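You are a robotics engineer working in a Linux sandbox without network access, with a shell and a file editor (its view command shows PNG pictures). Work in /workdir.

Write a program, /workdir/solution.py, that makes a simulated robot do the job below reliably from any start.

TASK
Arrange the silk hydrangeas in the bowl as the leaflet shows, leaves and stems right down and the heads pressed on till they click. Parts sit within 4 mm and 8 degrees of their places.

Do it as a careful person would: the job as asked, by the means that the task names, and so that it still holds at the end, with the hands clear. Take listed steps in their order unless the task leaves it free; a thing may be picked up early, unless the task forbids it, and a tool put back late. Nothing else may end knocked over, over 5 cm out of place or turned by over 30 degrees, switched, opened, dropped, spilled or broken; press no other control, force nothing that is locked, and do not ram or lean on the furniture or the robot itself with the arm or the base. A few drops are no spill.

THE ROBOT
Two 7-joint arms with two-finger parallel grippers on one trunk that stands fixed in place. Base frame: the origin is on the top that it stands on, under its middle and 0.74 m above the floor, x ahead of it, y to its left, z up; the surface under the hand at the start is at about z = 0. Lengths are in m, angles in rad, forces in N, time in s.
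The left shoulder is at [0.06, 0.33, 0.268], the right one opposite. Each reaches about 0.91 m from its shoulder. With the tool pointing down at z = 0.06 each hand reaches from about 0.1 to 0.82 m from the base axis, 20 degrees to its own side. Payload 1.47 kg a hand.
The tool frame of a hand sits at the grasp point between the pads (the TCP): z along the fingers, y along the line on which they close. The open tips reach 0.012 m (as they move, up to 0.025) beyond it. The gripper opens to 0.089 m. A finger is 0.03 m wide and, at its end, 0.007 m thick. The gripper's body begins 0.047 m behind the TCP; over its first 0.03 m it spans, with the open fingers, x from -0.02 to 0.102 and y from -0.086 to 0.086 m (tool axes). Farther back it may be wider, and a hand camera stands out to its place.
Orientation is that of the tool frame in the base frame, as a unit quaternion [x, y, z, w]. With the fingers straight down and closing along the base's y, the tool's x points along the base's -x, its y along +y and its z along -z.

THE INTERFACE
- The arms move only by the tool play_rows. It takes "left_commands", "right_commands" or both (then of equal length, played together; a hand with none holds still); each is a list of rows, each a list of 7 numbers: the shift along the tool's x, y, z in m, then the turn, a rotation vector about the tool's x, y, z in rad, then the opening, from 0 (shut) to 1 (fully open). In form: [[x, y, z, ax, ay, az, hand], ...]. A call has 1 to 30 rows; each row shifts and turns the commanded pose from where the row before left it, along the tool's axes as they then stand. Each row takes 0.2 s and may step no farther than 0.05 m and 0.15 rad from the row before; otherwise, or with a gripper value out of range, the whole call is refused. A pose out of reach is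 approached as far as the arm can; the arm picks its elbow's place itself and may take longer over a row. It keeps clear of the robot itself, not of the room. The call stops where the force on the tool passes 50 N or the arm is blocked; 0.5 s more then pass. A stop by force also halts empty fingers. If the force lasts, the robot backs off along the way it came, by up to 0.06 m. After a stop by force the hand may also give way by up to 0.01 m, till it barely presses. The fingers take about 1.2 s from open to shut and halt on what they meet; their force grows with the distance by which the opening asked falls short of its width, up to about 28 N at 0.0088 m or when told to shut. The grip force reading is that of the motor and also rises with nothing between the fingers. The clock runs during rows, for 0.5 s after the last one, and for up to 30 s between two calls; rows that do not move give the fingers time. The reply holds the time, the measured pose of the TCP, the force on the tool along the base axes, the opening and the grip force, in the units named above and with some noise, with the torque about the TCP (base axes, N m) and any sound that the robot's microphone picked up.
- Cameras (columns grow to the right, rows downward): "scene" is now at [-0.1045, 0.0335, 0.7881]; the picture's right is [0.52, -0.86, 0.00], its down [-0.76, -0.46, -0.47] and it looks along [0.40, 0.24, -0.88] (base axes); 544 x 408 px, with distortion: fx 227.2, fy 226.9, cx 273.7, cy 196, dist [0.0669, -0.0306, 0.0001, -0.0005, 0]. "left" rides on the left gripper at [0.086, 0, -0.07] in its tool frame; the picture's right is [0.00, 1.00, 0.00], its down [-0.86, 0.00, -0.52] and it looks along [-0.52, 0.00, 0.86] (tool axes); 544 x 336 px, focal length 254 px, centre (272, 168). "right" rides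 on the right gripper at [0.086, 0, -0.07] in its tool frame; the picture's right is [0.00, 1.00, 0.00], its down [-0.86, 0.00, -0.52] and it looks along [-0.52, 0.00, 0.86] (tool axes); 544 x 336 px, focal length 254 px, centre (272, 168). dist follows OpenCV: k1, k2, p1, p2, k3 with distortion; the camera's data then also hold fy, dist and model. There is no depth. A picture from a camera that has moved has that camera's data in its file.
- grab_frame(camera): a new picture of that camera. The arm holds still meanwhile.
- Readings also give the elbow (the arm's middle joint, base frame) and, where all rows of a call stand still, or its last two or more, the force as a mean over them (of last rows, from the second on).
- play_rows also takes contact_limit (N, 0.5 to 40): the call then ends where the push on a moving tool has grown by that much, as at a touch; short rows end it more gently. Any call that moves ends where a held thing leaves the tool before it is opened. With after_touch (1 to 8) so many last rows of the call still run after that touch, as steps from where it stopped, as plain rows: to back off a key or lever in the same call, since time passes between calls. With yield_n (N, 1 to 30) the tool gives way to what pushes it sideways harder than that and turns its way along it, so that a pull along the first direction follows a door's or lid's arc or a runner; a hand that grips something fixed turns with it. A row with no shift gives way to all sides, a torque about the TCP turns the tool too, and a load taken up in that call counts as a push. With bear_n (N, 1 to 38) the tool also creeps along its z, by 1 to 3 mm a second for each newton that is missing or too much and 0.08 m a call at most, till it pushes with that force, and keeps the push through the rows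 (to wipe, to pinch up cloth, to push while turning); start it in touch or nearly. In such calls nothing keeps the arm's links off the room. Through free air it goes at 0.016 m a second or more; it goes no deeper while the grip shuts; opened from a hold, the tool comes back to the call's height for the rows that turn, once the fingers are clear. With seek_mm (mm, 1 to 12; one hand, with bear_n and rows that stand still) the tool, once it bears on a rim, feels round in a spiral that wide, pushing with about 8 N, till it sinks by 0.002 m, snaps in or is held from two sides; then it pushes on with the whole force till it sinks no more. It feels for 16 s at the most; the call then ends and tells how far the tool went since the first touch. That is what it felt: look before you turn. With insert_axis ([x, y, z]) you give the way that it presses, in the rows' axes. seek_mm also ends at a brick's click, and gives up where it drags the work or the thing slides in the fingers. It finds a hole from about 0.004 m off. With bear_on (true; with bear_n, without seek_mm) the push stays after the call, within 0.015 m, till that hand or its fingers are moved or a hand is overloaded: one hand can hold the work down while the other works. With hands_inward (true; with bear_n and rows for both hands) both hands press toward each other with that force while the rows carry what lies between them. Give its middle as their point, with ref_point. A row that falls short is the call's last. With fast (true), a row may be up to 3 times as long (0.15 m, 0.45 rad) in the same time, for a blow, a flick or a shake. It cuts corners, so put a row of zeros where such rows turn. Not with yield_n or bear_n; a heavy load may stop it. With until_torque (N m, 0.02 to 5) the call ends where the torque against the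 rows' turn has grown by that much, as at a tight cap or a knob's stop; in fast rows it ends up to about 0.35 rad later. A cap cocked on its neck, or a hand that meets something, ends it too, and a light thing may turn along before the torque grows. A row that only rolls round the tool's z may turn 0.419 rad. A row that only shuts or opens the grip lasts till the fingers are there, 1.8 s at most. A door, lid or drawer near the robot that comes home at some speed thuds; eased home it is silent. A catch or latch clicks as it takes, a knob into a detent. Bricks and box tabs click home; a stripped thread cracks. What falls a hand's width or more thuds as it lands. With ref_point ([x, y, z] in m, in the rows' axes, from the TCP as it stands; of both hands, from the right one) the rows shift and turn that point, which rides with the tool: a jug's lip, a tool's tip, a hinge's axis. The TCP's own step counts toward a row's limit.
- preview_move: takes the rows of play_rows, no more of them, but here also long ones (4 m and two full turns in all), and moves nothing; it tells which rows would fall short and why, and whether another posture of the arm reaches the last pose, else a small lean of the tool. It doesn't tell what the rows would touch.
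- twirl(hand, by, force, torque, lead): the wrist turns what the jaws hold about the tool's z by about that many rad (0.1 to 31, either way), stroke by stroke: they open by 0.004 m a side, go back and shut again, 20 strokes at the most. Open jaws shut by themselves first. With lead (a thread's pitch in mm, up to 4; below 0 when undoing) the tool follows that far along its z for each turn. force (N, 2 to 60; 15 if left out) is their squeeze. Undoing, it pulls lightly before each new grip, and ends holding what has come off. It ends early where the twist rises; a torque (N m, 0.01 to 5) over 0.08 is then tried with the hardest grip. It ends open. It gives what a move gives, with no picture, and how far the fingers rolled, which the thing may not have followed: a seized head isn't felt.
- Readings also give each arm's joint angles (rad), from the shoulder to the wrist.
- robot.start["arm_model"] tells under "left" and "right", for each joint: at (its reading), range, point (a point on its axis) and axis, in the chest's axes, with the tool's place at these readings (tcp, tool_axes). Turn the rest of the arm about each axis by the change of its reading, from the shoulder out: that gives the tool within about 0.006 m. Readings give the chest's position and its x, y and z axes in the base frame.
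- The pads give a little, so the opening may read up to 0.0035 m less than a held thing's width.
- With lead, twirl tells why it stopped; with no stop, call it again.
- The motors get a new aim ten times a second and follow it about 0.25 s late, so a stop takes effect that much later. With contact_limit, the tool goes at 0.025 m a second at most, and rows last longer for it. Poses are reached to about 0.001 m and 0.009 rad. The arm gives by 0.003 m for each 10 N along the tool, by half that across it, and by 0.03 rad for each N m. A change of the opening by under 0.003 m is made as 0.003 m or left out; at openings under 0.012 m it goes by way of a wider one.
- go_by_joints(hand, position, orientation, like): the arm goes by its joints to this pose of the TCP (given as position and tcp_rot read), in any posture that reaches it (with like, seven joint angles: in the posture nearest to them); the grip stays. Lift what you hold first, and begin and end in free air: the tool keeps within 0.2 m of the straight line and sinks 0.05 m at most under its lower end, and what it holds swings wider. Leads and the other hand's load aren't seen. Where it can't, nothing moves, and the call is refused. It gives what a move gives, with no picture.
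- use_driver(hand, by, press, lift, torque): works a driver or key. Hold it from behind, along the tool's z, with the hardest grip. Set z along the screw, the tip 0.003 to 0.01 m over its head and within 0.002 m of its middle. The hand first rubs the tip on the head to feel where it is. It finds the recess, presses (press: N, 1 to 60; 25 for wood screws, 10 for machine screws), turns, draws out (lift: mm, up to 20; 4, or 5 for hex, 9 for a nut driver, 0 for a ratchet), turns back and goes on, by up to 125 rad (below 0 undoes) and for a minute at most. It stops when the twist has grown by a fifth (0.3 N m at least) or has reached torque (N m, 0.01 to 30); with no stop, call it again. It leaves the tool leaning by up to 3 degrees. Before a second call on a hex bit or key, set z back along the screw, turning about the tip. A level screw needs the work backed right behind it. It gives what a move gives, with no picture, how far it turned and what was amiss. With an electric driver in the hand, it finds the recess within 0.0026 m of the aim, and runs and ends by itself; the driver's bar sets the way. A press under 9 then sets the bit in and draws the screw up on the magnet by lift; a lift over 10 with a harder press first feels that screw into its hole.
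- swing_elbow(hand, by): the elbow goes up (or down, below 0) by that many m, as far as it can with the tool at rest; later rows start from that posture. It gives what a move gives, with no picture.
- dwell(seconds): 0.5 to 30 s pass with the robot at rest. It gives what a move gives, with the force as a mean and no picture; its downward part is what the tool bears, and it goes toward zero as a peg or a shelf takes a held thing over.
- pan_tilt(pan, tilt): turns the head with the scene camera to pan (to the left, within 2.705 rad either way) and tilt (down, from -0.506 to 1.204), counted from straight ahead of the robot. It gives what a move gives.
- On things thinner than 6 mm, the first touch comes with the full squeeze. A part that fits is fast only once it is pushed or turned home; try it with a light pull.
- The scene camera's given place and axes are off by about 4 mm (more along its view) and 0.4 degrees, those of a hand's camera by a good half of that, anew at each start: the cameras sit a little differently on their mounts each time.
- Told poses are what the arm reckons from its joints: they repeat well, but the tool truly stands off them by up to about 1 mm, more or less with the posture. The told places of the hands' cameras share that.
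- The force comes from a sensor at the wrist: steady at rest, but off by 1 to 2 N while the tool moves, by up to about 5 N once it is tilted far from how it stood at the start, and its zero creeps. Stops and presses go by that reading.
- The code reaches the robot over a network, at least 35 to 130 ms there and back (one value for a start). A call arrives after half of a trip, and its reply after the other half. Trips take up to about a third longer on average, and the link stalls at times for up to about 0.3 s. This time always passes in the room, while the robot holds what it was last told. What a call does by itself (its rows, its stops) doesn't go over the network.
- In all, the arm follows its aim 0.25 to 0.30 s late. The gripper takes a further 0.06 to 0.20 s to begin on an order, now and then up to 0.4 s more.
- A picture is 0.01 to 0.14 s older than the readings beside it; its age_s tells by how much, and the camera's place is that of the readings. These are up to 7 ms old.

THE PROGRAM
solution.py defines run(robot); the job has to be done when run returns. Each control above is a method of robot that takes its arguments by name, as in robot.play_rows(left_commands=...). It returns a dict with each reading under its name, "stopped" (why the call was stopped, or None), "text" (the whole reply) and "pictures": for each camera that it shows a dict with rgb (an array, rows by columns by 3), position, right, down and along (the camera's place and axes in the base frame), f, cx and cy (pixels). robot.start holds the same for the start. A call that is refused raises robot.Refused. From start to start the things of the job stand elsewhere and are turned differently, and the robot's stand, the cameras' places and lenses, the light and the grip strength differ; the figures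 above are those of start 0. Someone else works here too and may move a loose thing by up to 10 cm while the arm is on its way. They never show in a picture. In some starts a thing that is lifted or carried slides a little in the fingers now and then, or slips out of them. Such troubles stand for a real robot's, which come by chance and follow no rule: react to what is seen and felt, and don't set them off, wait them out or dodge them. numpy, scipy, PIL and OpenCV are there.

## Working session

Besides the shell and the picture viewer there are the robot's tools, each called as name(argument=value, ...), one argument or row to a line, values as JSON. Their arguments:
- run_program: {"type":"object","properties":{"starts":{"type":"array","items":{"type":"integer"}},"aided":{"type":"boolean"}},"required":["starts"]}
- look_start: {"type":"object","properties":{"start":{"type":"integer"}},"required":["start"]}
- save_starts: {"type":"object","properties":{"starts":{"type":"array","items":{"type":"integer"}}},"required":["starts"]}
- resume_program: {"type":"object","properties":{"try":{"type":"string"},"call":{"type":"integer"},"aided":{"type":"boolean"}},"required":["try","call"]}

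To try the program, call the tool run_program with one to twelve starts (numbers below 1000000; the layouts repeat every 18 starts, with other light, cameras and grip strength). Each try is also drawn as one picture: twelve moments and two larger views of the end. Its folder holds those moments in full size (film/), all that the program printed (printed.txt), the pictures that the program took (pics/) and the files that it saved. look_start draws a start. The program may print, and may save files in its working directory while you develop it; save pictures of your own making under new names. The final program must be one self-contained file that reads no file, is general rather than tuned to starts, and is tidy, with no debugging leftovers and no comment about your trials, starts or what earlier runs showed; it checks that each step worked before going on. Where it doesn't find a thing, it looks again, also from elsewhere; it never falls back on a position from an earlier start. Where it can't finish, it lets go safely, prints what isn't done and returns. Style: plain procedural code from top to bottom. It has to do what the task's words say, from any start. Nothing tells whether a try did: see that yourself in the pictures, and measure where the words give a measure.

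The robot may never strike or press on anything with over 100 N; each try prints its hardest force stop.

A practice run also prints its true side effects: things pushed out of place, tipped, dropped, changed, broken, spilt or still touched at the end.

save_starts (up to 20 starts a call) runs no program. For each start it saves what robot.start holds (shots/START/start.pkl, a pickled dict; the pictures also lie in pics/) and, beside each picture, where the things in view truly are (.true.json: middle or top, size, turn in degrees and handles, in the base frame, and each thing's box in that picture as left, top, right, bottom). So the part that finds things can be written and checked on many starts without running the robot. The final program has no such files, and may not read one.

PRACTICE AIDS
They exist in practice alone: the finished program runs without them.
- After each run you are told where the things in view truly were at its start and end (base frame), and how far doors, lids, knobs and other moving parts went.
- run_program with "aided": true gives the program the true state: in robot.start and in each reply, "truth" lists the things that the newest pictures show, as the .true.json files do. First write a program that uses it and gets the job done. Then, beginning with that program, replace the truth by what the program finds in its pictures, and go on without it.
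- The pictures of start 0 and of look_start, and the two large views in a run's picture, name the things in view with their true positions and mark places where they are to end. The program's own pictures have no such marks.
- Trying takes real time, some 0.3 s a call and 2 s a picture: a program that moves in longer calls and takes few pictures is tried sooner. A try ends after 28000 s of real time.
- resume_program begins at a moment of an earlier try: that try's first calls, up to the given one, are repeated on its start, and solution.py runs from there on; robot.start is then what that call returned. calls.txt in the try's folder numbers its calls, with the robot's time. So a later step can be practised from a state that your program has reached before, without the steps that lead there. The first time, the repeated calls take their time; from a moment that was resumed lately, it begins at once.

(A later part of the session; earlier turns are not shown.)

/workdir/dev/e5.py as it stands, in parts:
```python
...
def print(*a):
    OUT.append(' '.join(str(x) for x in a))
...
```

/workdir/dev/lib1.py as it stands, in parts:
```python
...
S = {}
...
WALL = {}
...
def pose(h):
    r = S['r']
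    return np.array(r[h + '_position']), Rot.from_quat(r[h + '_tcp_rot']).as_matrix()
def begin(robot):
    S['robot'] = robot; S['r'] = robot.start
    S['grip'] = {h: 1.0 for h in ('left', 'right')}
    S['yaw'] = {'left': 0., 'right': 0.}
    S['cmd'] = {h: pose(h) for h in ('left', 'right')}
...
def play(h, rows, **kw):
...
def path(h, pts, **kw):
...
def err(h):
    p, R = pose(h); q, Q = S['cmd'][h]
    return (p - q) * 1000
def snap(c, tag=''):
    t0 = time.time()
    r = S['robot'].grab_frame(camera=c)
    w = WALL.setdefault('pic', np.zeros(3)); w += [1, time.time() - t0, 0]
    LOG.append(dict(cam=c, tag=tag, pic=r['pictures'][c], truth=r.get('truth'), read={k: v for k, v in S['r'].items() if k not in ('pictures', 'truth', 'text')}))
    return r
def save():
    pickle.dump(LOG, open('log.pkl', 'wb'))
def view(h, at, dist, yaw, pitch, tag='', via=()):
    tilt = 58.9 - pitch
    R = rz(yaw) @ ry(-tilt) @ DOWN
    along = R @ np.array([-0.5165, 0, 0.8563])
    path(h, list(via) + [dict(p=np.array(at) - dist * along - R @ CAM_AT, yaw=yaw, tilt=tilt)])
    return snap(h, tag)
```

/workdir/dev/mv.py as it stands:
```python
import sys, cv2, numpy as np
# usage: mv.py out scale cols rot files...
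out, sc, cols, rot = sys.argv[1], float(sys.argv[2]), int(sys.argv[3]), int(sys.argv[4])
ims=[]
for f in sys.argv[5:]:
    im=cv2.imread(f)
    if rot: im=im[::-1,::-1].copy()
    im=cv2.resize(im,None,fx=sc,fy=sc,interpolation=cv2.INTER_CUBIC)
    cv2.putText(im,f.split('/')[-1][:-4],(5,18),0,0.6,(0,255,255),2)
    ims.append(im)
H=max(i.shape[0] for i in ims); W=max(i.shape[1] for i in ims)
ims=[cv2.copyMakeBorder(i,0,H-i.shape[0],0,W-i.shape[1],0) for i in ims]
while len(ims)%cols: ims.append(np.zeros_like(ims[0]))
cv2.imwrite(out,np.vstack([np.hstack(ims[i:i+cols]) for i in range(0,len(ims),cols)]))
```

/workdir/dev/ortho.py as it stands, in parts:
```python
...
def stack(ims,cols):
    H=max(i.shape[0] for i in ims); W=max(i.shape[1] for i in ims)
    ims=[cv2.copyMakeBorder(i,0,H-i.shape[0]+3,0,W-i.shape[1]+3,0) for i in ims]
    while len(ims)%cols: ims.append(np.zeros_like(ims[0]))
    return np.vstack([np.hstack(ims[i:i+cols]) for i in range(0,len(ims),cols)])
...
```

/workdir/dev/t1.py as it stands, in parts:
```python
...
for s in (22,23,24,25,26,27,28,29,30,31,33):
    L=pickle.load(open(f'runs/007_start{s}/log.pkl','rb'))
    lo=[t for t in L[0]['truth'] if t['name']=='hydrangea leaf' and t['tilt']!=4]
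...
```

View /workdir/dev/v.png

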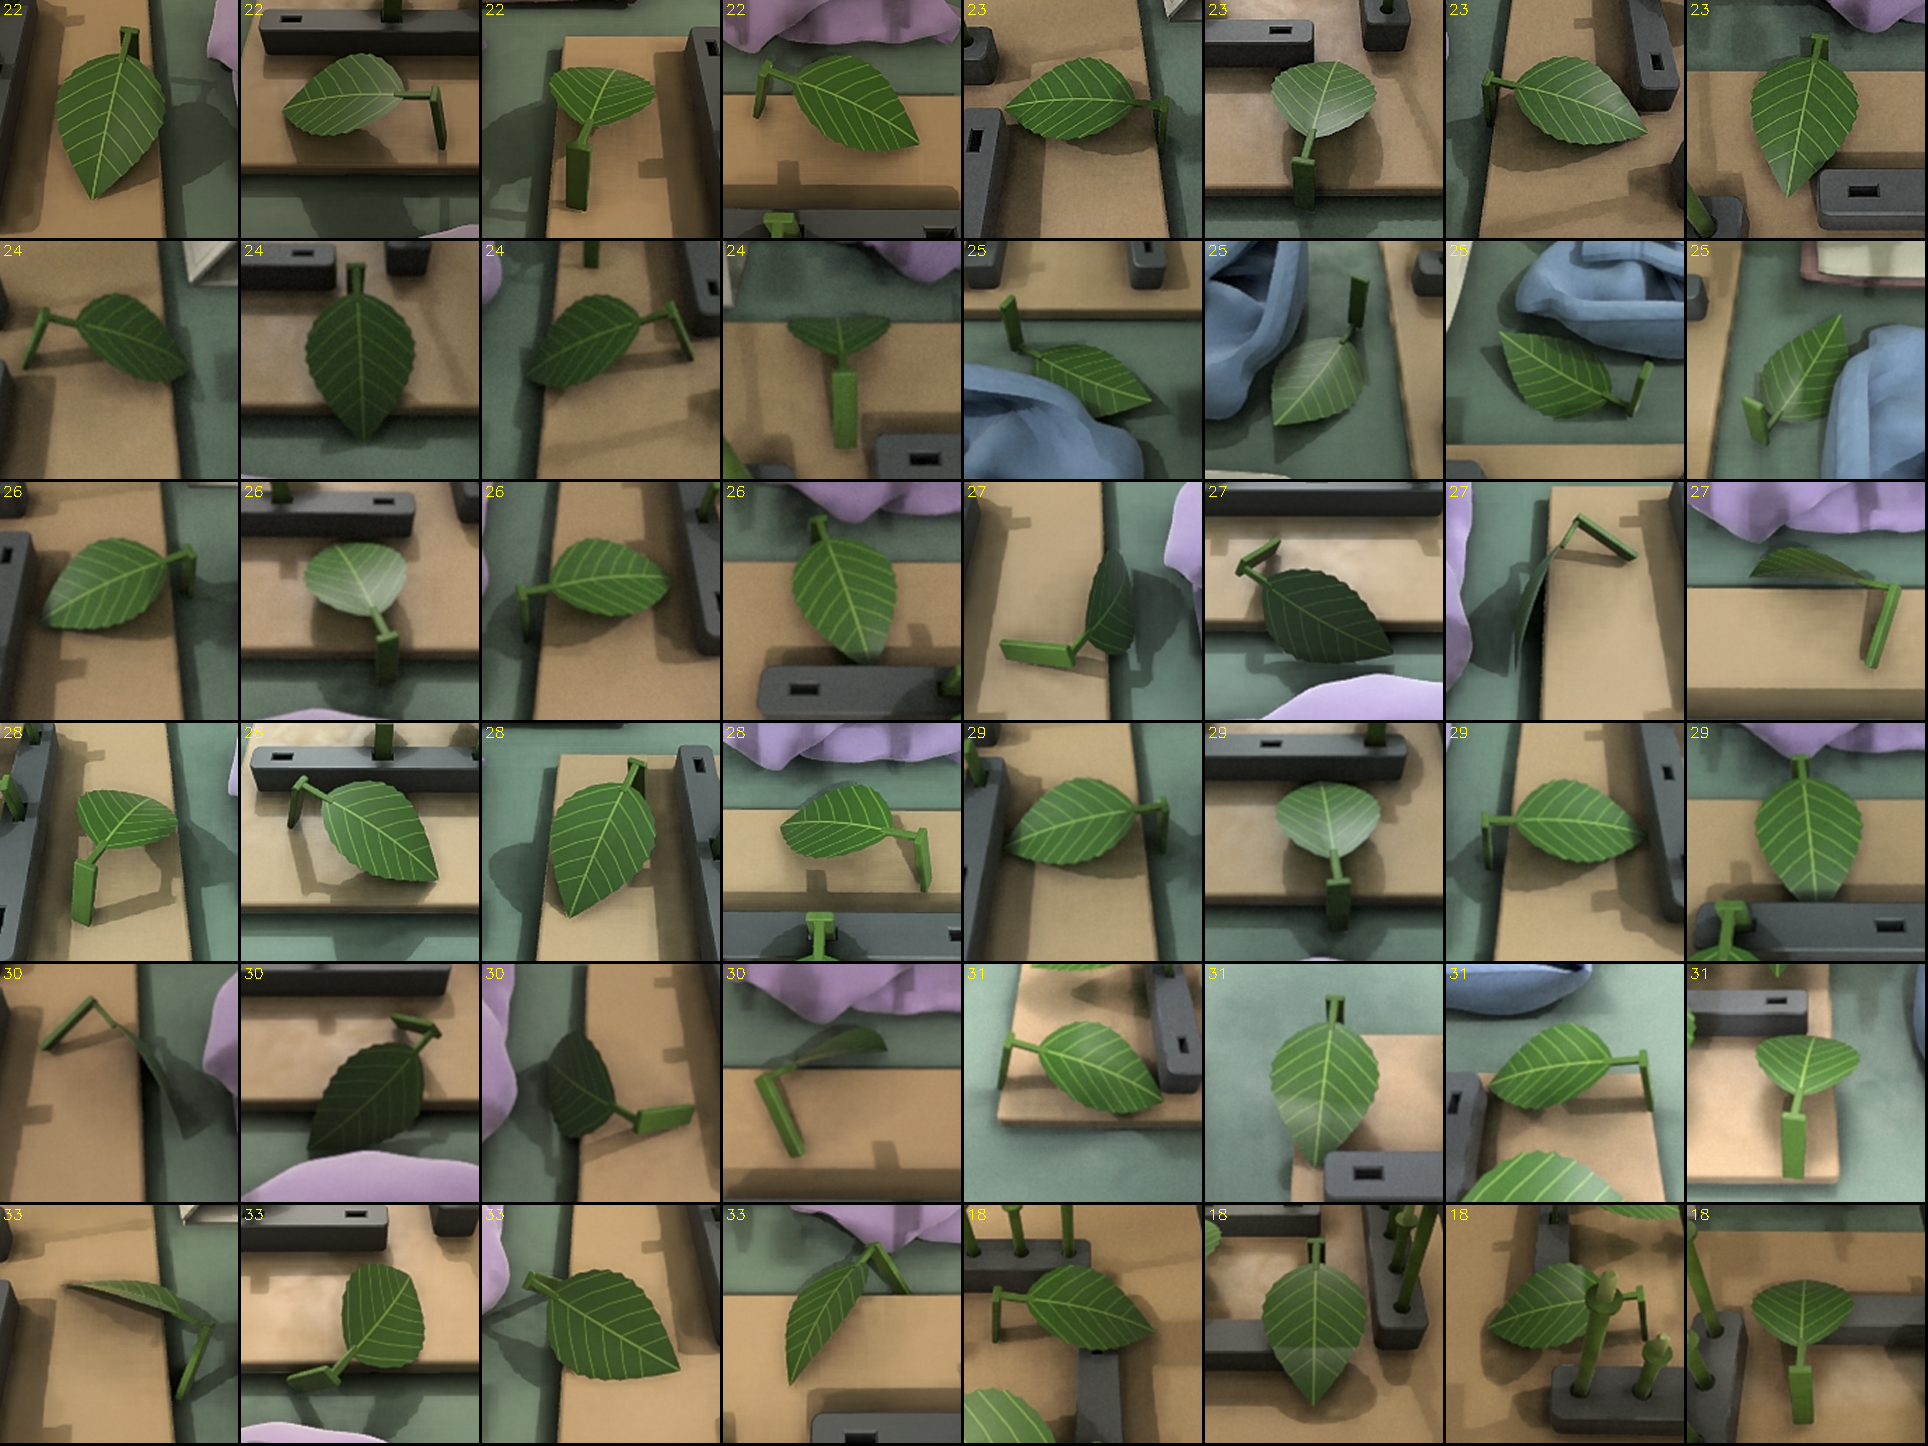

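```bash
cd /workdir; cat > dev/t3.py <<'EOF'
import sys; sys.path.insert(0,'dev')
from ortho import *
ims=[]
for s in (22,23,24,25,26,27,28,29,30,31,33,18):
    L=pickle.load(open(f'runs/007_start{s}/log.pkl','rb'))
    for cam in ('right','left'):
        V=[l for l in L if l['cam']==cam][:8]
        px=np.concatenate([cv2.GaussianBlur(l['pic']['rgb'].astype(np.float32),(0,0),0.8).reshape(-1,3) for l in V])
        px=px[(px[:,1]>25)&(px.max(1)<250)]
        u=np.log((px[:,0]+3)/(px[:,1]+3)); v=np.log((px[:,2]+3)/(px[:,1]+3))
        iu=np.clip(((u+0.8)/1.6*300).astype(int),0,299); iv=np.clip(((0.6-v)/2.0*300).astype(int),0,299)
        H=np.zeros((300,300)); np.add.at(H,(iv,iu),1)
        C=np.zeros((300,300,3)); np.add.at(C,(iv,iu),px/px.max(1,keepdims=True))
        im=(C/np.maximum(H,1)[...,None]*np.clip(np.log1p(H)/np.log(300),0,1)[...,None]*255).astype(np.uint8)[...,::-1].copy()
        for t in np.arange(-1.4,0.61,0.2):
            im[min(299,int((0.6-t)/2*300)),::6]=(120,120,120) if abs(t)>0.01 else (0,0,255)
            if abs(t)<0.8: im[::6,int((t+0.8)/1.6*300)]=(120,120,120) if abs(t)>0.01 else (0,0,255)
        cv2.putText(im,f'{s} {cam}',(2,14),0,0.5,(0,255,255)); ims.append(im)
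cv2.imwrite('dev/v.png',stack(ims,6))
EOF
python3 dev/t3.py
```

```text
(no output)
```

View /workdir/dev/v.png

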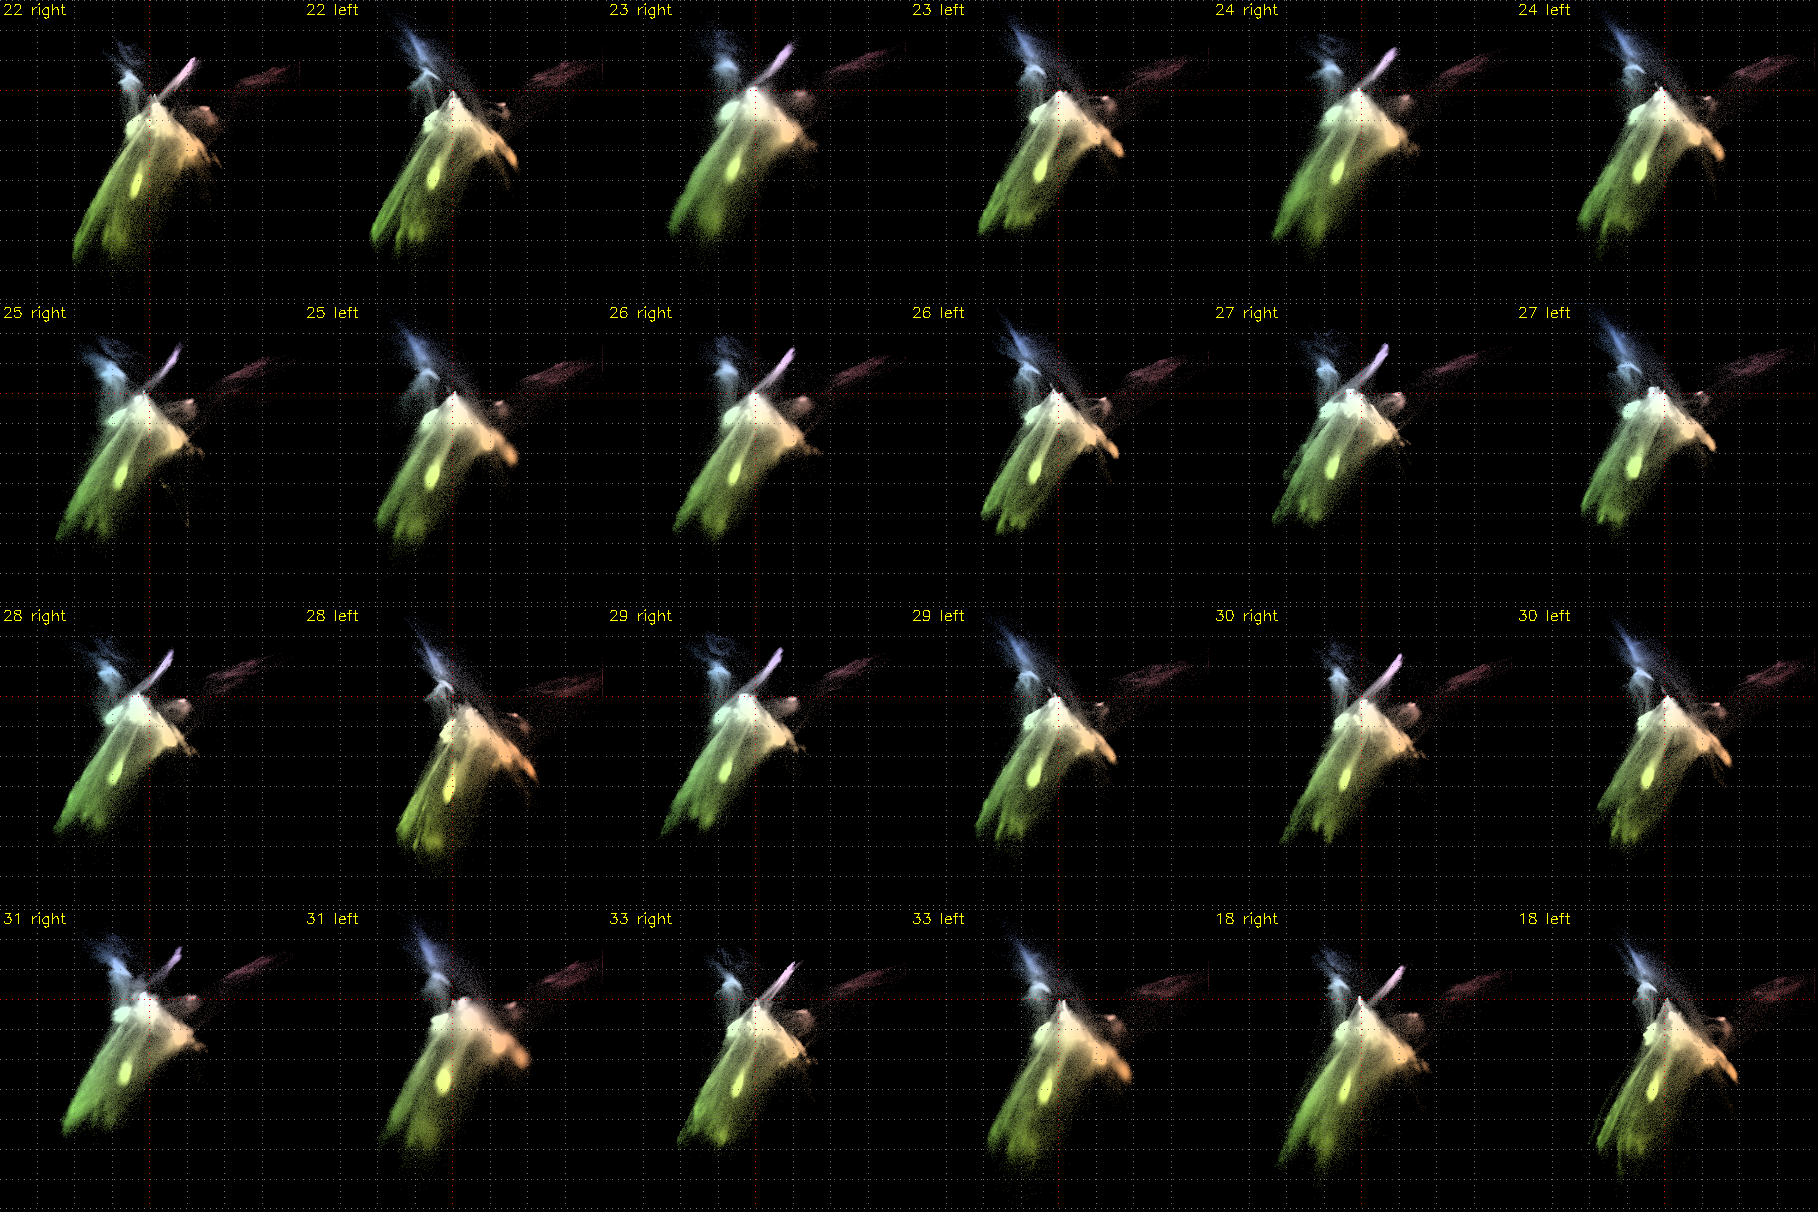

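```bash
cd /workdir; cat > dev/t4.py <<'EOF'
import pickle, numpy as np, json, glob
np.set_printoptions(precision=3, suppress=True, linewidth=160)
d=pickle.load(open('shots/0/start.pkl','rb'))
print([k for k in d])
for h in ('left','right'):
    m=d['arm_model'][h]
    for k in m: print(h,k,np.array(m[k]).round(3).tolist())
seen={}
for s in (22,23,25,27):
    for l in pickle.load(open(f'runs/007_start{s}/log.pkl','rb')):
        for t in l['truth']:
            seen.setdefault(t['name'],t)
for t in seen.values(): print(t)
EOF
python3 dev/t4.py | cut -c1-330; python3 -c "import scipy, cv2, numpy, sys; print(scipy.__version__, cv2.__version__, numpy.__version__, sys.version)"
```

```text
['stopped', 'text', 't', 'left_position', 'left_tcp_rot', 'left_force', 'left_wrist_torque', 'left_opening', 'left_grip_force', 'left_joint angles', 'left_elbow', 'right_position', 'right_tcp_rot', 'right_force', 'right_wrist_torque', 'right_opening', 'right_grip_force', 'right_joint angles', 'right_elbow', 'chest position', 'ch
left at [-0.745, -0.307, 0.201, 2.182, 0.063, 1.261, 2.568]
left range [[-3.054, 3.054], [-2.025, 2.059], [-3.054, 3.054], [-0.052, 3.159], [-3.054, 3.054], [-1.658, 3.107], [-3.054, 3.054]]
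left point [[0.06, 0.33, 0.0], [0.06, 0.33, 0.0], [-0.005, 0.27, 0.279], [0.038, 0.296, 0.295], [0.335, 0.481, 0.264], [0.335, 0.481, 0.264], [0.399, 0.522, 0.167]]
left axis [[0.0, 0.0, -1.0], [-0.678, 0.735, 0.0], [0.222, 0.205, -0.953], [-0.525, 0.849, 0.06], [-0.8, -0.516, 0.305], [-0.542, 0.84, 0.0], [0.0, 0.0, 1.0]]
1.16.1 4.12.0 2.3.5 3.13.15 (main, Aug  5 2026, 12:25:43) [GCC 15.3.0]Traceback (most recent call last):
  File "/workdir/dev/t4.py", line 7, in <module>
    for k in m: print(h,k,np.array(m[k]).round(3).tolist())
                          ~~~~~~~~~~~~~~~~~~~~^^^
numpy._core._exceptions._UFuncOutputCastingError: Cannot cast ufunc 'multiply' output from dtype('float64') to dtype('bool') with casting rule 'same_kind'
```

```bash
cd /workdir; sed -i 's/np.array(m\[k\]).round(3).tolist()/m[k]/; s/^print(\[k for k in d\])/print([k for k in d][18:])/' dev/t4.py; python3 dev/t4.py | cut -c1-300 | grep -v "^left \(at\|range\|point\|axis\)"
```

```text
['right_elbow', 'chest position', 'chest axes', 'head pan, tilt', 'pictures', 'arm_model']
left slides [False, False, False, False, False, False, False]
left tcp [0.3986, 0.5222, 0.0172]
left tool_axes [[-1.0, 0.0006, 0.0003], [0.0006, 1.0, -0.0001], [-0.0003, -0.0001, -1.0]]
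right at [0.82659, -0.10996, 0.10978, 1.74812, 0.01204, 1.5036, -2.20575]
right range [[-3.05433, 3.05433], [-2.02458, 2.05949], [-3.05433, 3.05433], [-0.05236, 3.15905], [-3.05433, 3.05433], [-1.65806, 3.10669], [-3.05433, 3.05433]]
right point [[0.06, -0.33, 0.0], [0.06, -0.33, 0.0], [0.0382, -0.3537, 0.2913], [0.0691, -0.3116, 0.297], [0.2744, -0.0319, 0.351], [0.2744, -0.0319, 0.351], [0.3195, 0.0292, 0.254]]
right axis [[0.0, 0.0, 1.0], [-0.7356, 0.6774, 0.0], [-0.0744, -0.0807, 0.994], [-0.8049, 0.5932, -0.012], [0.5926, 0.8027, -0.068], [-0.8045, 0.5939, 0.0], [-0.0005, -0.0007, -1.0]]
right slides [False, False, False, False, False, False, False]
right tcp [0.3195, 0.0291, 0.1042]
right tool_axes [[-1.0, 0.001, 0.0005], [0.001, 1.0, -0.0007], [-0.0005, -0.0007, -1.0]]
{'name': 'hydrangea leaf', 'centre': [0.373, 0.032, 0.038], 'size': [0.094, 0.054, 0.045], 'yaw': -180.0, 'tilt': 4, 'foot_top_z': [0.012, 0.063]}
{'name': 'long stem', 'centre': [0.402, 0.098, 0.07], 'size': [0.012, 0.011, 0.105], 'yaw': -90.0, 'tilt': 0, 'foot_top_z': [0.017, 0.122]}
{'name': 'short stem', 'centre': [0.222, 0.098, 0.052], 'size': [0.012, 0.011, 0.069], 'yaw': -90.0, 'tilt': 0, 'foot_top_z': [0.017, 0.086]}
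{'name': 'pink hydrangea head', 'centre': [0.322, 0.583, 0.049], 'size': [0.052, 0.052, 0.051], 'yaw': -90.0, 'tilt': 0, 'foot_top_z': [0.024, 0.075]}
{'name': 'blue hydrangea head', 'centre': [0.402, 0.583, 0.049], 'size': [0.052, 0.052, 0.051], 'yaw': -90.0, 'tilt': 0, 'foot_top_z': [0.024, 0.075]}
{'name': 'white hydrangea head', 'centre': [0.322, 0.663, 0.049], 'size': [0.052, 0.052, 0.051], 'yaw': -90.0, 'tilt': 0, 'foot_top_z': [0.024, 0.075]}
{'name': 'flower bowl', 'centre': [0.297, 0.288, 0.046], 'size': [0.178, 0.175, 0.063], 'yaw': -90.0, 'tilt': 0, 'foot_top_z': [0.014, 0.077]}
{'name': 'purple face cloth', 'centre': [0.606, -0.021, 0.027], 'corners': [[0.563, 0.051, 0.034], [0.572, -0.138, 0.021], [0.625, -0.108, 0.027], [0.63, 0.092, 0.003]], 'top_z': 0.076, 'own_corners': [[0.63, 0.092, 0.003], [0.665, -0.027, 0.005], [0.569, -0.134, 0.003], [0.666, 0.002, 0.039]], 'lie
{'name': 'blue sleep shorts', 'centre': [0.307, -0.344, 0.032], 'corners': [[0.239, -0.192, 0.043], [0.25, -0.438, 0.015], [0.406, -0.464, 0.01], [0.396, -0.219, 0.017]], 'top_z': 0.095, 'own_corners': [[0.355, -0.384, 0.001], [0.336, -0.274, 0.001], [0.358, -0.257, 0.026], [0.399, -0.387, 0.005]], 
{'name': 'folded cream shorts', 'centre': [0.576, -0.34, 0.024], 'size': [0.317, 0.278, 0.016], 'yaw': -89.0, 'tilt': 0, 'foot_top_z': [0.016, 0.032]}
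{'name': 'folded pink shorts', 'centre': [0.568, -0.343, 0.008], 'size': [0.317, 0.278, 0.016], 'yaw': -91.0, 'tilt': 0, 'foot_top_z': [-0.003, 0.018]}
{'name': 'flower work board', 'centre': [0.357, 0.288, 0.019], 'size': [0.84, 0.31, 0.038], 'yaw': -90.0, 'tilt': 0, 'foot_top_z': [0.0, 0.038]}
{'name': 'shipping label', 'centre': [0.24, -0.585, 0.075], 'size': [0.076, 0.114, 0.0], 'yaw': -90.0, 'tilt': 0, 'foot_top_z': [0.075, 0.076]}
{'name': 'leaflet', 'centre': [0.629, 0.352, 0.133], 'size': [0.42, 0.193, 0.265], 'yaw': -89.0, 'tilt': 0, 'foot_top_z': [0.0, 0.265]}
{'name': 'label feeder', 'centre': [0.266, -0.585, 0.038], 'size': [0.12, 0.118, 0.075], 'yaw': -90.0, 'tilt': 0, 'foot_top_z': [0.0, 0.075]}
```

```bash
cd /workdir; cat > dev/e6.py <<'EOF'
import builtins
OUT = []
def print(*a):
    OUT.append(' '.join(str(x) for x in a))
def settle(tag):
    print(tag, 'err0', err('left'), 'rot', np.degrees(Rot.from_matrix(S['cmd']['left'][1].T @ pose('left')[1]).as_rotvec()))
    for i in range(3):
        S['r'] = S['robot'].dwell(seconds=0.5)
        print('    ', S['r']['t'], err('left'), np.degrees(Rot.from_matrix(S['cmd']['left'][1].T @ pose('left')[1]).as_rotvec()))
def both(tag):
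    snap('right', tag); snap('left', tag)
def job(robot):
    import os
    print(os.getpid(), os.cpu_count(), os.getcwd())
    t0 = time.process_time(); w0 = time.time(); a = np.random.rand(2000000); [np.sort(a) for i in range(20)]; print('cpu', time.process_time() - t0, time.time() - w0)
    begin(robot); h = 'left'
    B = (0.297, 0.2875, 0.074)
    path('left', [dict(p=(0.35, 0.58, 0.28), yaw=-40)])
    view('right', B, 0.22, -30, 70, 'bowl'); view('right', B, 0.22, -120, 59, 'bowl'); view('right', B, 0.22, -240, 50, 'bowl')
    path('right', [dict(p=(0.36, -0.25, 0.25), yaw=-270)])
    view('right', (0.36, -0.08, 0.2), 0.26, -270, 0, 'empty')
    view('left', B, 0.2, -60, 70, 'bowl'); view('left', B, 0.17, -150, 59, 'bowl'); view('left', B, 0.18, -260, 50, 'bowl')
    for yaw, g in ((-90, 1), (-90, 0.75), (-90, 0.3), (-90, 0.12), (-180, 0.12)):
        path(h, [dict(p=(0.36, -0.04, 0.15), yaw=yaw, g=g)] + [dict(p=(0.36, -0.04, 0.15))] * 4); snap('right', 'grip')
    def pick(src, g, tilt, yaw):
        path(h, [dict(p=(*src[:2], 0.21), yaw=yaw, g=g), dict(p=src + np.array([0, 0, 0.05]), tilt=tilt)])
        settle('pre')
        path(h, [dict(p=src, step=0.02, tilt=tilt), dict(p=src, g=0, tilt=tilt)])
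        path(h, [dict(p=src + np.array([0, 0, 0.03]), step=0.015, tilt=tilt), dict(p=(*src[:2], 0.21))])
    def put(dst, yaw, depth, force, g, tag):
        path(h, [dict(p=(*dst[:2], 0.21), yaw=yaw), dict(p=dst)])
        settle('over'); both(tag + ' over')
        for d in ((0.0005, 0, 0), (-0.0005, 0.0005, 0), (0, -0.0005, 0)):
            path(h, [dict(p=S['cmd'][h][0] + d)]); print('  step', d, err(h))
        n = int(depth / 0.004)
        for k in range(2):
            r = play(h, [[0, 0, depth / n, 0, 0, 0, 0]] * (n // 2), contact_limit=force); print('  down', err(h), r['stopped'])
            if r['stopped']: break
        play(h, [[0, 0, 0, 0, 0, 0, g]] + [[0, 0, -0.03, 0, 0, 0, g]] * 2)
        play(h, [[0, 0, 0, 0, 0, 0, g]]); S['cmd'][h] = pose(h); S['grip'][h] = g
        both(tag + ' done')
        p = pose(h)[0]; path(h, [dict(p=(p[0], p[1], 0.21))])
    def ring(r, a, z): return np.array([0.297 + r * np.cos(np.radians(a)), 0.2875 + r * np.sin(np.radians(a)), z])
    pick(np.array([0.419, 0.032, 0.074]), 0.3, -3.5, -180)
    for yaw in (-180, -90, -10):
        path(h, [dict(p=(0.36, -0.08, 0.21), yaw=yaw)]); settle('station'); both('leaf held')
    put(ring(0.0697, -30, 0.136), -30, 0.032, 10, 0.3, 'leaf')
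    view('right', (0.33, 0.1, 0.18), 0.26, -270, 10, 'empty')
    pick(np.array([0.372, 0.098, 0.082]), 0.3, 0, -180)
    path(h, [dict(p=(0.33, 0.08, 0.21))]); both('stem held')
    put(ring(0.06, 240, 0.144), -120, 0.04, 6, 0.3, 'stem')
    view('right', (0.3, 0.28, 0.17), 0.26, -270, 10, 'empty')
    pick(np.array([0.322, 0.503, 0.066]), 0.75, 0, -135)
    path(h, [dict(p=(0.3, 0.26, 0.21), yaw=-180)]); both('head held')
    put(ring(0.06, 240, 0.163), -210, 0.032, 22, 0.75, 'head')
def run(robot):
    try: job(robot)
    except Exception as e:
        import traceback; print(traceback.format_exc())
    print(WALL)
    open('out.txt', 'w').write('\n'.join(OUT))
    save()
EOF
cat dev/lib1.py dev/e6.py > solution.py; (sleep 60; ps aux --sort=-%cpu | head -12 | cut -c1-200 > dev/ps.txt) > /dev/null 2>&1 &
```

```text
(no output)
```

run_program(
  starts=[1,2,3],
  aided=true,
)

```text
start 1: the program ran to its end; ended at 144 s after 120 calls; force stops 0; side effects: none; picture: runs/008_start1/film.png
truly, at the start (base frame, m): hydrangea leaf middle [0.373, 0.032, 0.038], turned 180.0 degrees; hydrangea leaf middle [0.373, -0.032, 0.038], turned 180.0 degrees; hydrangea leaf middle [0.373, -0.096, 0.038], turned 180.0 degrees; hydrangea leaf middle [0.261, 0.032, 0.038], turned 180.0 degrees; hydrangea leaf middle [0.261, -0.032, 0.038], turned 180.0 degrees; hydrangea leaf middle [0.261, -0.096, 0.038], turned 180.0 degrees; long stem middle [0.402, 0.098, 0.07], turned -90.0 degrees; short stem middle [0.222, 0.098, 0.052], turned -90.0 degrees; short stem middle [0.252, 0.098, 0.052], turned -90.0 degrees; short stem middle [0.282, 0.098, 0.052], turned -90.0 degrees; short stem middle [0.312, 0.098, 0.052], turned -90.0 degrees; short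 stem middle [0.342, 0.098, 0.052], turned -90.0 degrees; short stem middle [0.372, 0.098, 0.052], turned -90.0 degrees; pink hydrangea head middle [0.322, 0.583, 0.049], turned -90.0 degrees; blue hydrangea head middle [0.402, 0.583, 0.049], turned -90.0 degrees; white hydrangea head middle [0.322, 0.663, 0.049], turned -90.0 degrees
truly, at the end (base frame, m): hydrangea leaf middle [0.436, 0.226, 0.023], turned -38.0 degrees; hydrangea leaf middle [0.373, -0.032, 0.038], turned 180.0 degrees; hydrangea leaf middle [0.373, -0.096, 0.038], turned 180.0 degrees; hydrangea leaf middle [0.261, 0.032, 0.038], turned 180.0 degrees; hydrangea leaf middle [0.261, -0.032, 0.038], turned 180.0 degrees; hydrangea leaf middle [0.261, -0.096, 0.038], turned 180.0 degrees; short stem middle [0.222, 0.098, 0.052], turned -90.0 degrees; short stem middle [0.252, 0.098, 0.052], turned -90.0 degrees; short stem middle [0.282, 0.098, 0.052], turned -90.0 degrees; short stem middle [0.312, 0.098, 0.052], turned -90.0 degrees; short stem middle [0.267, 0.236, 0.081], turned -30.0 degrees; pink hydrangea head middle [0.322, 0.583, 0.049], turned -90.0 degrees; white hydrangea head middle [0.242, 0.663, 0.049], turned -90.0 degrees; blue hydrangea head middle [0.402, 0.583, 0.049], turned -90.0 degrees; white hydrangea head middle [0.322, 0.663, 0.049], turned -90.0 degrees; blue hydrangea head middle [0.242, 0.503, 0.049], turned -90.0 degrees

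start 2: the program ran to its end; ended at 148 s after 120 calls; force stops 0; side effects: none; picture: runs/008_start2/film.png
truly, at the start (base frame, m): hydrangea leaf middle [0.373, 0.032, 0.038], turned 180.0 degrees; hydrangea leaf middle [0.373, -0.032, 0.038], turned 180.0 degrees; hydrangea leaf middle [0.373, -0.096, 0.038], turned 180.0 degrees; hydrangea leaf middle [0.261, 0.032, 0.038], turned 180.0 degrees; hydrangea leaf middle [0.261, -0.032, 0.038], turned 180.0 degrees; hydrangea leaf middle [0.261, -0.096, 0.038], turned 180.0 degrees; long stem middle [0.402, 0.098, 0.07], turned -90.0 degrees; short stem middle [0.222, 0.098, 0.052], turned -90.0 degrees; short stem middle [0.252, 0.098, 0.052], turned -90.0 degrees; short stem middle [0.282, 0.098, 0.052], turned -90.0 degrees; short stem middle [0.312, 0.098, 0.052], turned -90.0 degrees; short stem middle [0.342, 0.098, 0.052], turned -90.0 degrees; short stem middle [0.372, 0.098, 0.052], turned -90.0 degrees; pink hydrangea head middle [0.322, 0.583, 0.049], turned -90.0 degrees; white hydrangea head middle [0.242, 0.663, 0.049], turned -90.0 degrees; blue hydrangea head middle [0.402, 0.583, 0.049], turned -90.0 degrees
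truly, at the end (base frame, m): hydrangea leaf middle [0.439, 0.225, 0.023], turned -39.0 degrees; hydrangea leaf middle [0.373, -0.032, 0.038], turned -180.0 degrees; hydrangea leaf middle [0.373, -0.096, 0.038], turned -180.0 degrees; hydrangea leaf middle [0.261, 0.032, 0.038], turned -180.0 degrees; hydrangea leaf middle [0.261, -0.032, 0.038], turned -180.0 degrees; hydrangea leaf middle [0.261, -0.096, 0.038], turned -180.0 degrees; short stem middle [0.222, 0.098, 0.052], turned -90.0 degrees; short stem middle [0.252, 0.098, 0.052], turned -90.0 degrees; short stem middle [0.282, 0.098, 0.052], turned -90.0 degrees; short stem middle [0.312, 0.098, 0.052], turned -90.0 degrees; short stem middle [0.267, 0.236, 0.081], turned -30.0 degrees; pink hydrangea head middle [0.322, 0.583, 0.049], turned -90.0 degrees; white hydrangea head middle [0.242, 0.663, 0.049], turned -90.0 degrees; blue hydrangea head middle [0.402, 0.583, 0.049], turned -90.0 degrees; white hydrangea head middle [0.322, 0.663, 0.049], turned -90.0 degrees; blue hydrangea head middle [0.242, 0.503, 0.049], turned -90.0 degrees

start 3: the program ran to its end; ended at 143 s after 120 calls; force stops 0; side effects: none; picture: runs/008_start3/film.png
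truly, at the start (base frame, m): hydrangea leaf middle [0.373, 0.032, 0.038], turned 180.0 degrees; hydrangea leaf middle [0.373, -0.032, 0.038], turned 180.0 degrees; hydrangea leaf middle [0.373, -0.096, 0.038], turned 180.0 degrees; hydrangea leaf middle [0.261, 0.032, 0.038], turned 180.0 degrees; hydrangea leaf middle [0.261, -0.032, 0.038], turned 180.0 degrees; hydrangea leaf middle [0.261, -0.096, 0.038], turned 180.0 degrees; long stem middle [0.402, 0.098, 0.07], turned -90.0 degrees; short stem middle [0.222, 0.098, 0.052], turned -90.0 degrees; short stem middle [0.252, 0.098, 0.052], turned -90.0 degrees; short stem middle [0.282, 0.098, 0.052], turned -90.0 degrees; short stem middle [0.312, 0.098, 0.052], turned -90.0 degrees; short stem middle [0.342, 0.098, 0.052], turned -90.0 degrees; short stem middle [0.372, 0.098, 0.052], turned -90.0 degrees; pink hydrangea head middle [0.322, 0.583, 0.049], turned -90.0 degrees; white hydrangea head middle [0.242, 0.663, 0.049], turned -90.0 degrees; blue hydrangea head middle [0.402, 0.583, 0.049], turned -90.0 degrees
truly, at the end (base frame, m): hydrangea leaf middle [0.436, 0.226, 0.023], turned -48.0 degrees; hydrangea leaf middle [0.373, -0.032, 0.038], turned -180.0 degrees; hydrangea leaf middle [0.373, -0.096, 0.038], turned -180.0 degrees; hydrangea leaf middle [0.261, 0.032, 0.038], turned -180.0 degrees; hydrangea leaf middle [0.261, -0.032, 0.038], turned -180.0 degrees; hydrangea leaf middle [0.261, -0.096, 0.038], turned -180.0 degrees; short stem middle [0.222, 0.098, 0.052], turned -90.0 degrees; short stem middle [0.252, 0.098, 0.052], turned -90.0 degrees; short stem middle [0.282, 0.098, 0.052], turned -90.0 degrees; short stem middle [0.312, 0.098, 0.052], turned -90.0 degrees; short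 stem middle [0.267, 0.236, 0.081], turned -30.0 degrees; pink hydrangea head middle [0.322, 0.583, 0.049], turned -90.0 degrees; white hydrangea head middle [0.242, 0.663, 0.049], turned -90.0 degrees; blue hydrangea head middle [0.402, 0.583, 0.049], turned -90.0 degrees; white hydrangea head middle [0.322, 0.663, 0.049], turned -90.0 degrees; blue hydrangea head middle [0.242, 0.503, 0.049], turned -90.0 degrees
```

```bash
cd /workdir; cat dev/ps.txt | head -5; cut -c1-160 runs/008_start1/out.txt; ls runs/008_start1/pics | tr '\n' ' '
```

```text
USER       PID %CPU %MEM    VSZ   RSS TTY      STAT START   TIME COMMAND
root      1116  0.5  0.0      0     0 ?        I    15:58   0:15 [kdamond.0]
root         1  0.3  0.3  64892 13072 ?        S<Ll 15:45   0:14 /process_api --firecracker-init --addr 0.0.0.0:2024 --max-ws-buffer-size 32768 --block-local-connections --log-vsock-port 5002 --contro
root        11  0.0  0.0      0     0 ?        I    15:45   0:00 [kworker/0:1-cgroup_pidlist_destroy]
2147 2 /workdir/runs/008_start1
cpu 0.48045569800000004 0.6543540954589844
pre err0 [ 0.4 -0.1  0.4] rot [ 0.1 -0.1 -0.3]
     48.3 [-0.1 -0.3 -0.1] [ 0.1 -0.1 -0.2]
     49.4 [ 0.  -0.1 -0.3] [ 0.1 -0.1 -0.2]
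     50.5 [ 0.  -0.1 -0.3] [ 0.1 -0.1 -0.2]
station err0 [0.6 0.2 0.1] rot [ 0.1  0.1 -0.3]
     56.8 [0.3 0.4 0.1] [ 0.1  0.1 -0.2]
     57.9 [0.3 0.4 0.1] [ 0.1  0.1 -0.2]
     58.9 [0.3 0.4 0.1] [ 0.1  0.1 -0.2]
station err0 [ 0.3  0.4 -0.5] rot [ 0.2  0.  -0.2]
     63.0 [ 0.3  0.4 -0.5] [0.2 0.  0.2]
     64.1 [ 0.2  0.4 -0.5] [0.2 0.  0.2]
     65.1 [ 0.3  0.4 -0.5] [0.2 0.  0.2]
station err0 [ 0.  -0.3  0. ] rot [ 0.1 -0.   8.1]
     69.6 [ 0.2  0.2 -0.3] [0.  0.1 7.9]
     70.7 [ 0.2  0.1 -0.3] [0.  0.1 7.9]
     71.8 [ 0.2  0.2 -0.3] [0.  0.1 7.9]
over err0 [46.7 -2.2 -0.3] rot [-0.1  0.   7.9]
     75.4 [46.7 -3.   0. ] [0.  0.1 7.9]
     76.5 [46.7 -2.9  0. ] [0.  0.1 7.9]
     77.5 [46.7 -2.9  0. ] [0.  0.1 7.9]
  step (0.0005, 0, 0) [46.2 -2.9  0. ]
  step (-0.0005, 0.0005, 0) [46.7 -3.4  0. ]
  step (0, -0.0005, 0) [46.7 -2.9  0. ]
  down [ 46.1  -3.2 -16.8] None
  down [ 46.7  -2.3 -32.2] None
pre err0 [ 0.3 -0.7  0.6] rot [ 0.  -0.1 -0.1]
     94.4 [ 0.2 -0.5  0.1] [-0.1 -0.1 -0.2]
     95.5 [ 0.2 -0.6  0.1] [-0.1 -0.1 -0.2]
     96.5 [ 0.2 -0.6  0.1] [-0.1 -0.1 -0.2]
over err0 [-0.6  0.4 -0.5] rot [ 0.1  0.1 -0.1]
     105.2 [-0.5  0.2 -0.3] [ 0.1  0.1 -0. ]
     106.3 [-0.5  0.3 -0.3] [ 0.1  0.1 -0. ]
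     107.4 [-0.5  0.3 -0.3] [ 0.1  0.1 -0. ]
  step (0.0005, 0, 0) [ 0.5 -0.2 -0.2]
  step (-0.0005, 0.0005, 0) [-0.4 -0.5 -0.2]
  step (0, -0.0005, 0) [-0.4 -0.  -0.2]
  down [  0.4  -0.3 -19.8] None
  down [  0.2  -0.3 -32.7] stopped in row 5 (left hand): the force on the tool changed by as much as was asked; the commanded pose now lies on the row's line, a
pre err0 [-0.2 -0.1  0.7] rot [ 0.3 -0.1 -0.2]
     121.5 [-0.1 -0.6  0.6] [ 0.3  0.1 -0.2]
     122.5 [-0.1 -0.6  0.6] [ 0.3  0.1 -0.2]
     123.6 [-0.1 -0.6  0.6] [ 0.3  0.1 -0.2]
over err0 [-0.1  0.3  0.1] rot [ 0.1 -0.1 -0.2]
     133.2 [0.2 0.3 0.1] [ 0.1 -0.1 -0.3]
     134.3 [0.2 0.3 0. ] [ 0.1 -0.1 -0.3]
     135.4 [0.2 0.3 0.1] [ 0.1 -0.1 -0.3]
  step (0.0005, 0, 0) [-0.3  0.3  0. ]
  step (-0.0005, 0.0005, 0) [ 0.2 -0.2  0.1]
  step (0, -0.0005, 0) [0.2 0.3 0.1]
  down [  0.8  -0.1 -15.6] None
   TEXT ['heard: snap']
  down [  0.9  -0.8 -17.3] stopped in row 4 (left hand): the force on the tool changed by as much as was asked; the commanded pose now lies on the row's line, a
{'plain': array([ 51. , 165.8, 106.5]), 'pic': array([36. , 32.7,  0. ]), 'contact_limit': array([ 6. , 26.2,  8.9])}
000_left.json 000_left.png 000_right.json 000_right.png 000_scene.json 000_scene.png 003_right.json 003_right.png 006_right.json 006_right.png 008_right.json 008_right.png 012_right.json 012_right.png 015_left.json 015_left.png 017_left.json 017_left.png 020_left.json 020_left.png 023_right.json 023_right.png 025_right.json 025_right.png 027_right.json 027_right.png 030_right.json 030_right.png 032_right.json 032_right.png 046_right.json 046_right.png 047_left.json 047_left.png 053_right.json 053_right.png 054_left.json 054_left.png 060_right.json 060_right.png 061_left.json 061_left.png 067_right.json 067_right.png 068_left.json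 068_left.png 077_right.json 077_right.png 078_left.json 078_left.png 082_right.json 082_right.png 092_right.json 092_right.png 093_left.json 093_left.png 099_right.json 099_right.png 100_left.json 100_left.png 109_right.json 109_right.png 110_left.json 110_left.png 114_right.json 114_right.png 124_right.json 124_right.png 125_left.json 125_left.png 130_right.json 130_right.png 131_left.json 131_left.png 140_right.json 140_right.png 141_left.json 141_left.png 
```

```bash
cd /workdir; P=runs/008_start1/pics; python3 dev/mv.py dev/v.png 1.15 3 1 $P/023_right.png $P/025_right.png $P/027_right.png $P/030_right.png $P/032_right.png $P/046_right.png $P/047_left.png $P/053_right.png $P/092_right.png $P/093_left.png $P/124_right.png $P/125_left.png $P/099_right.png $P/130_right.png $P/131_left.png
```

```text
(no output)
```

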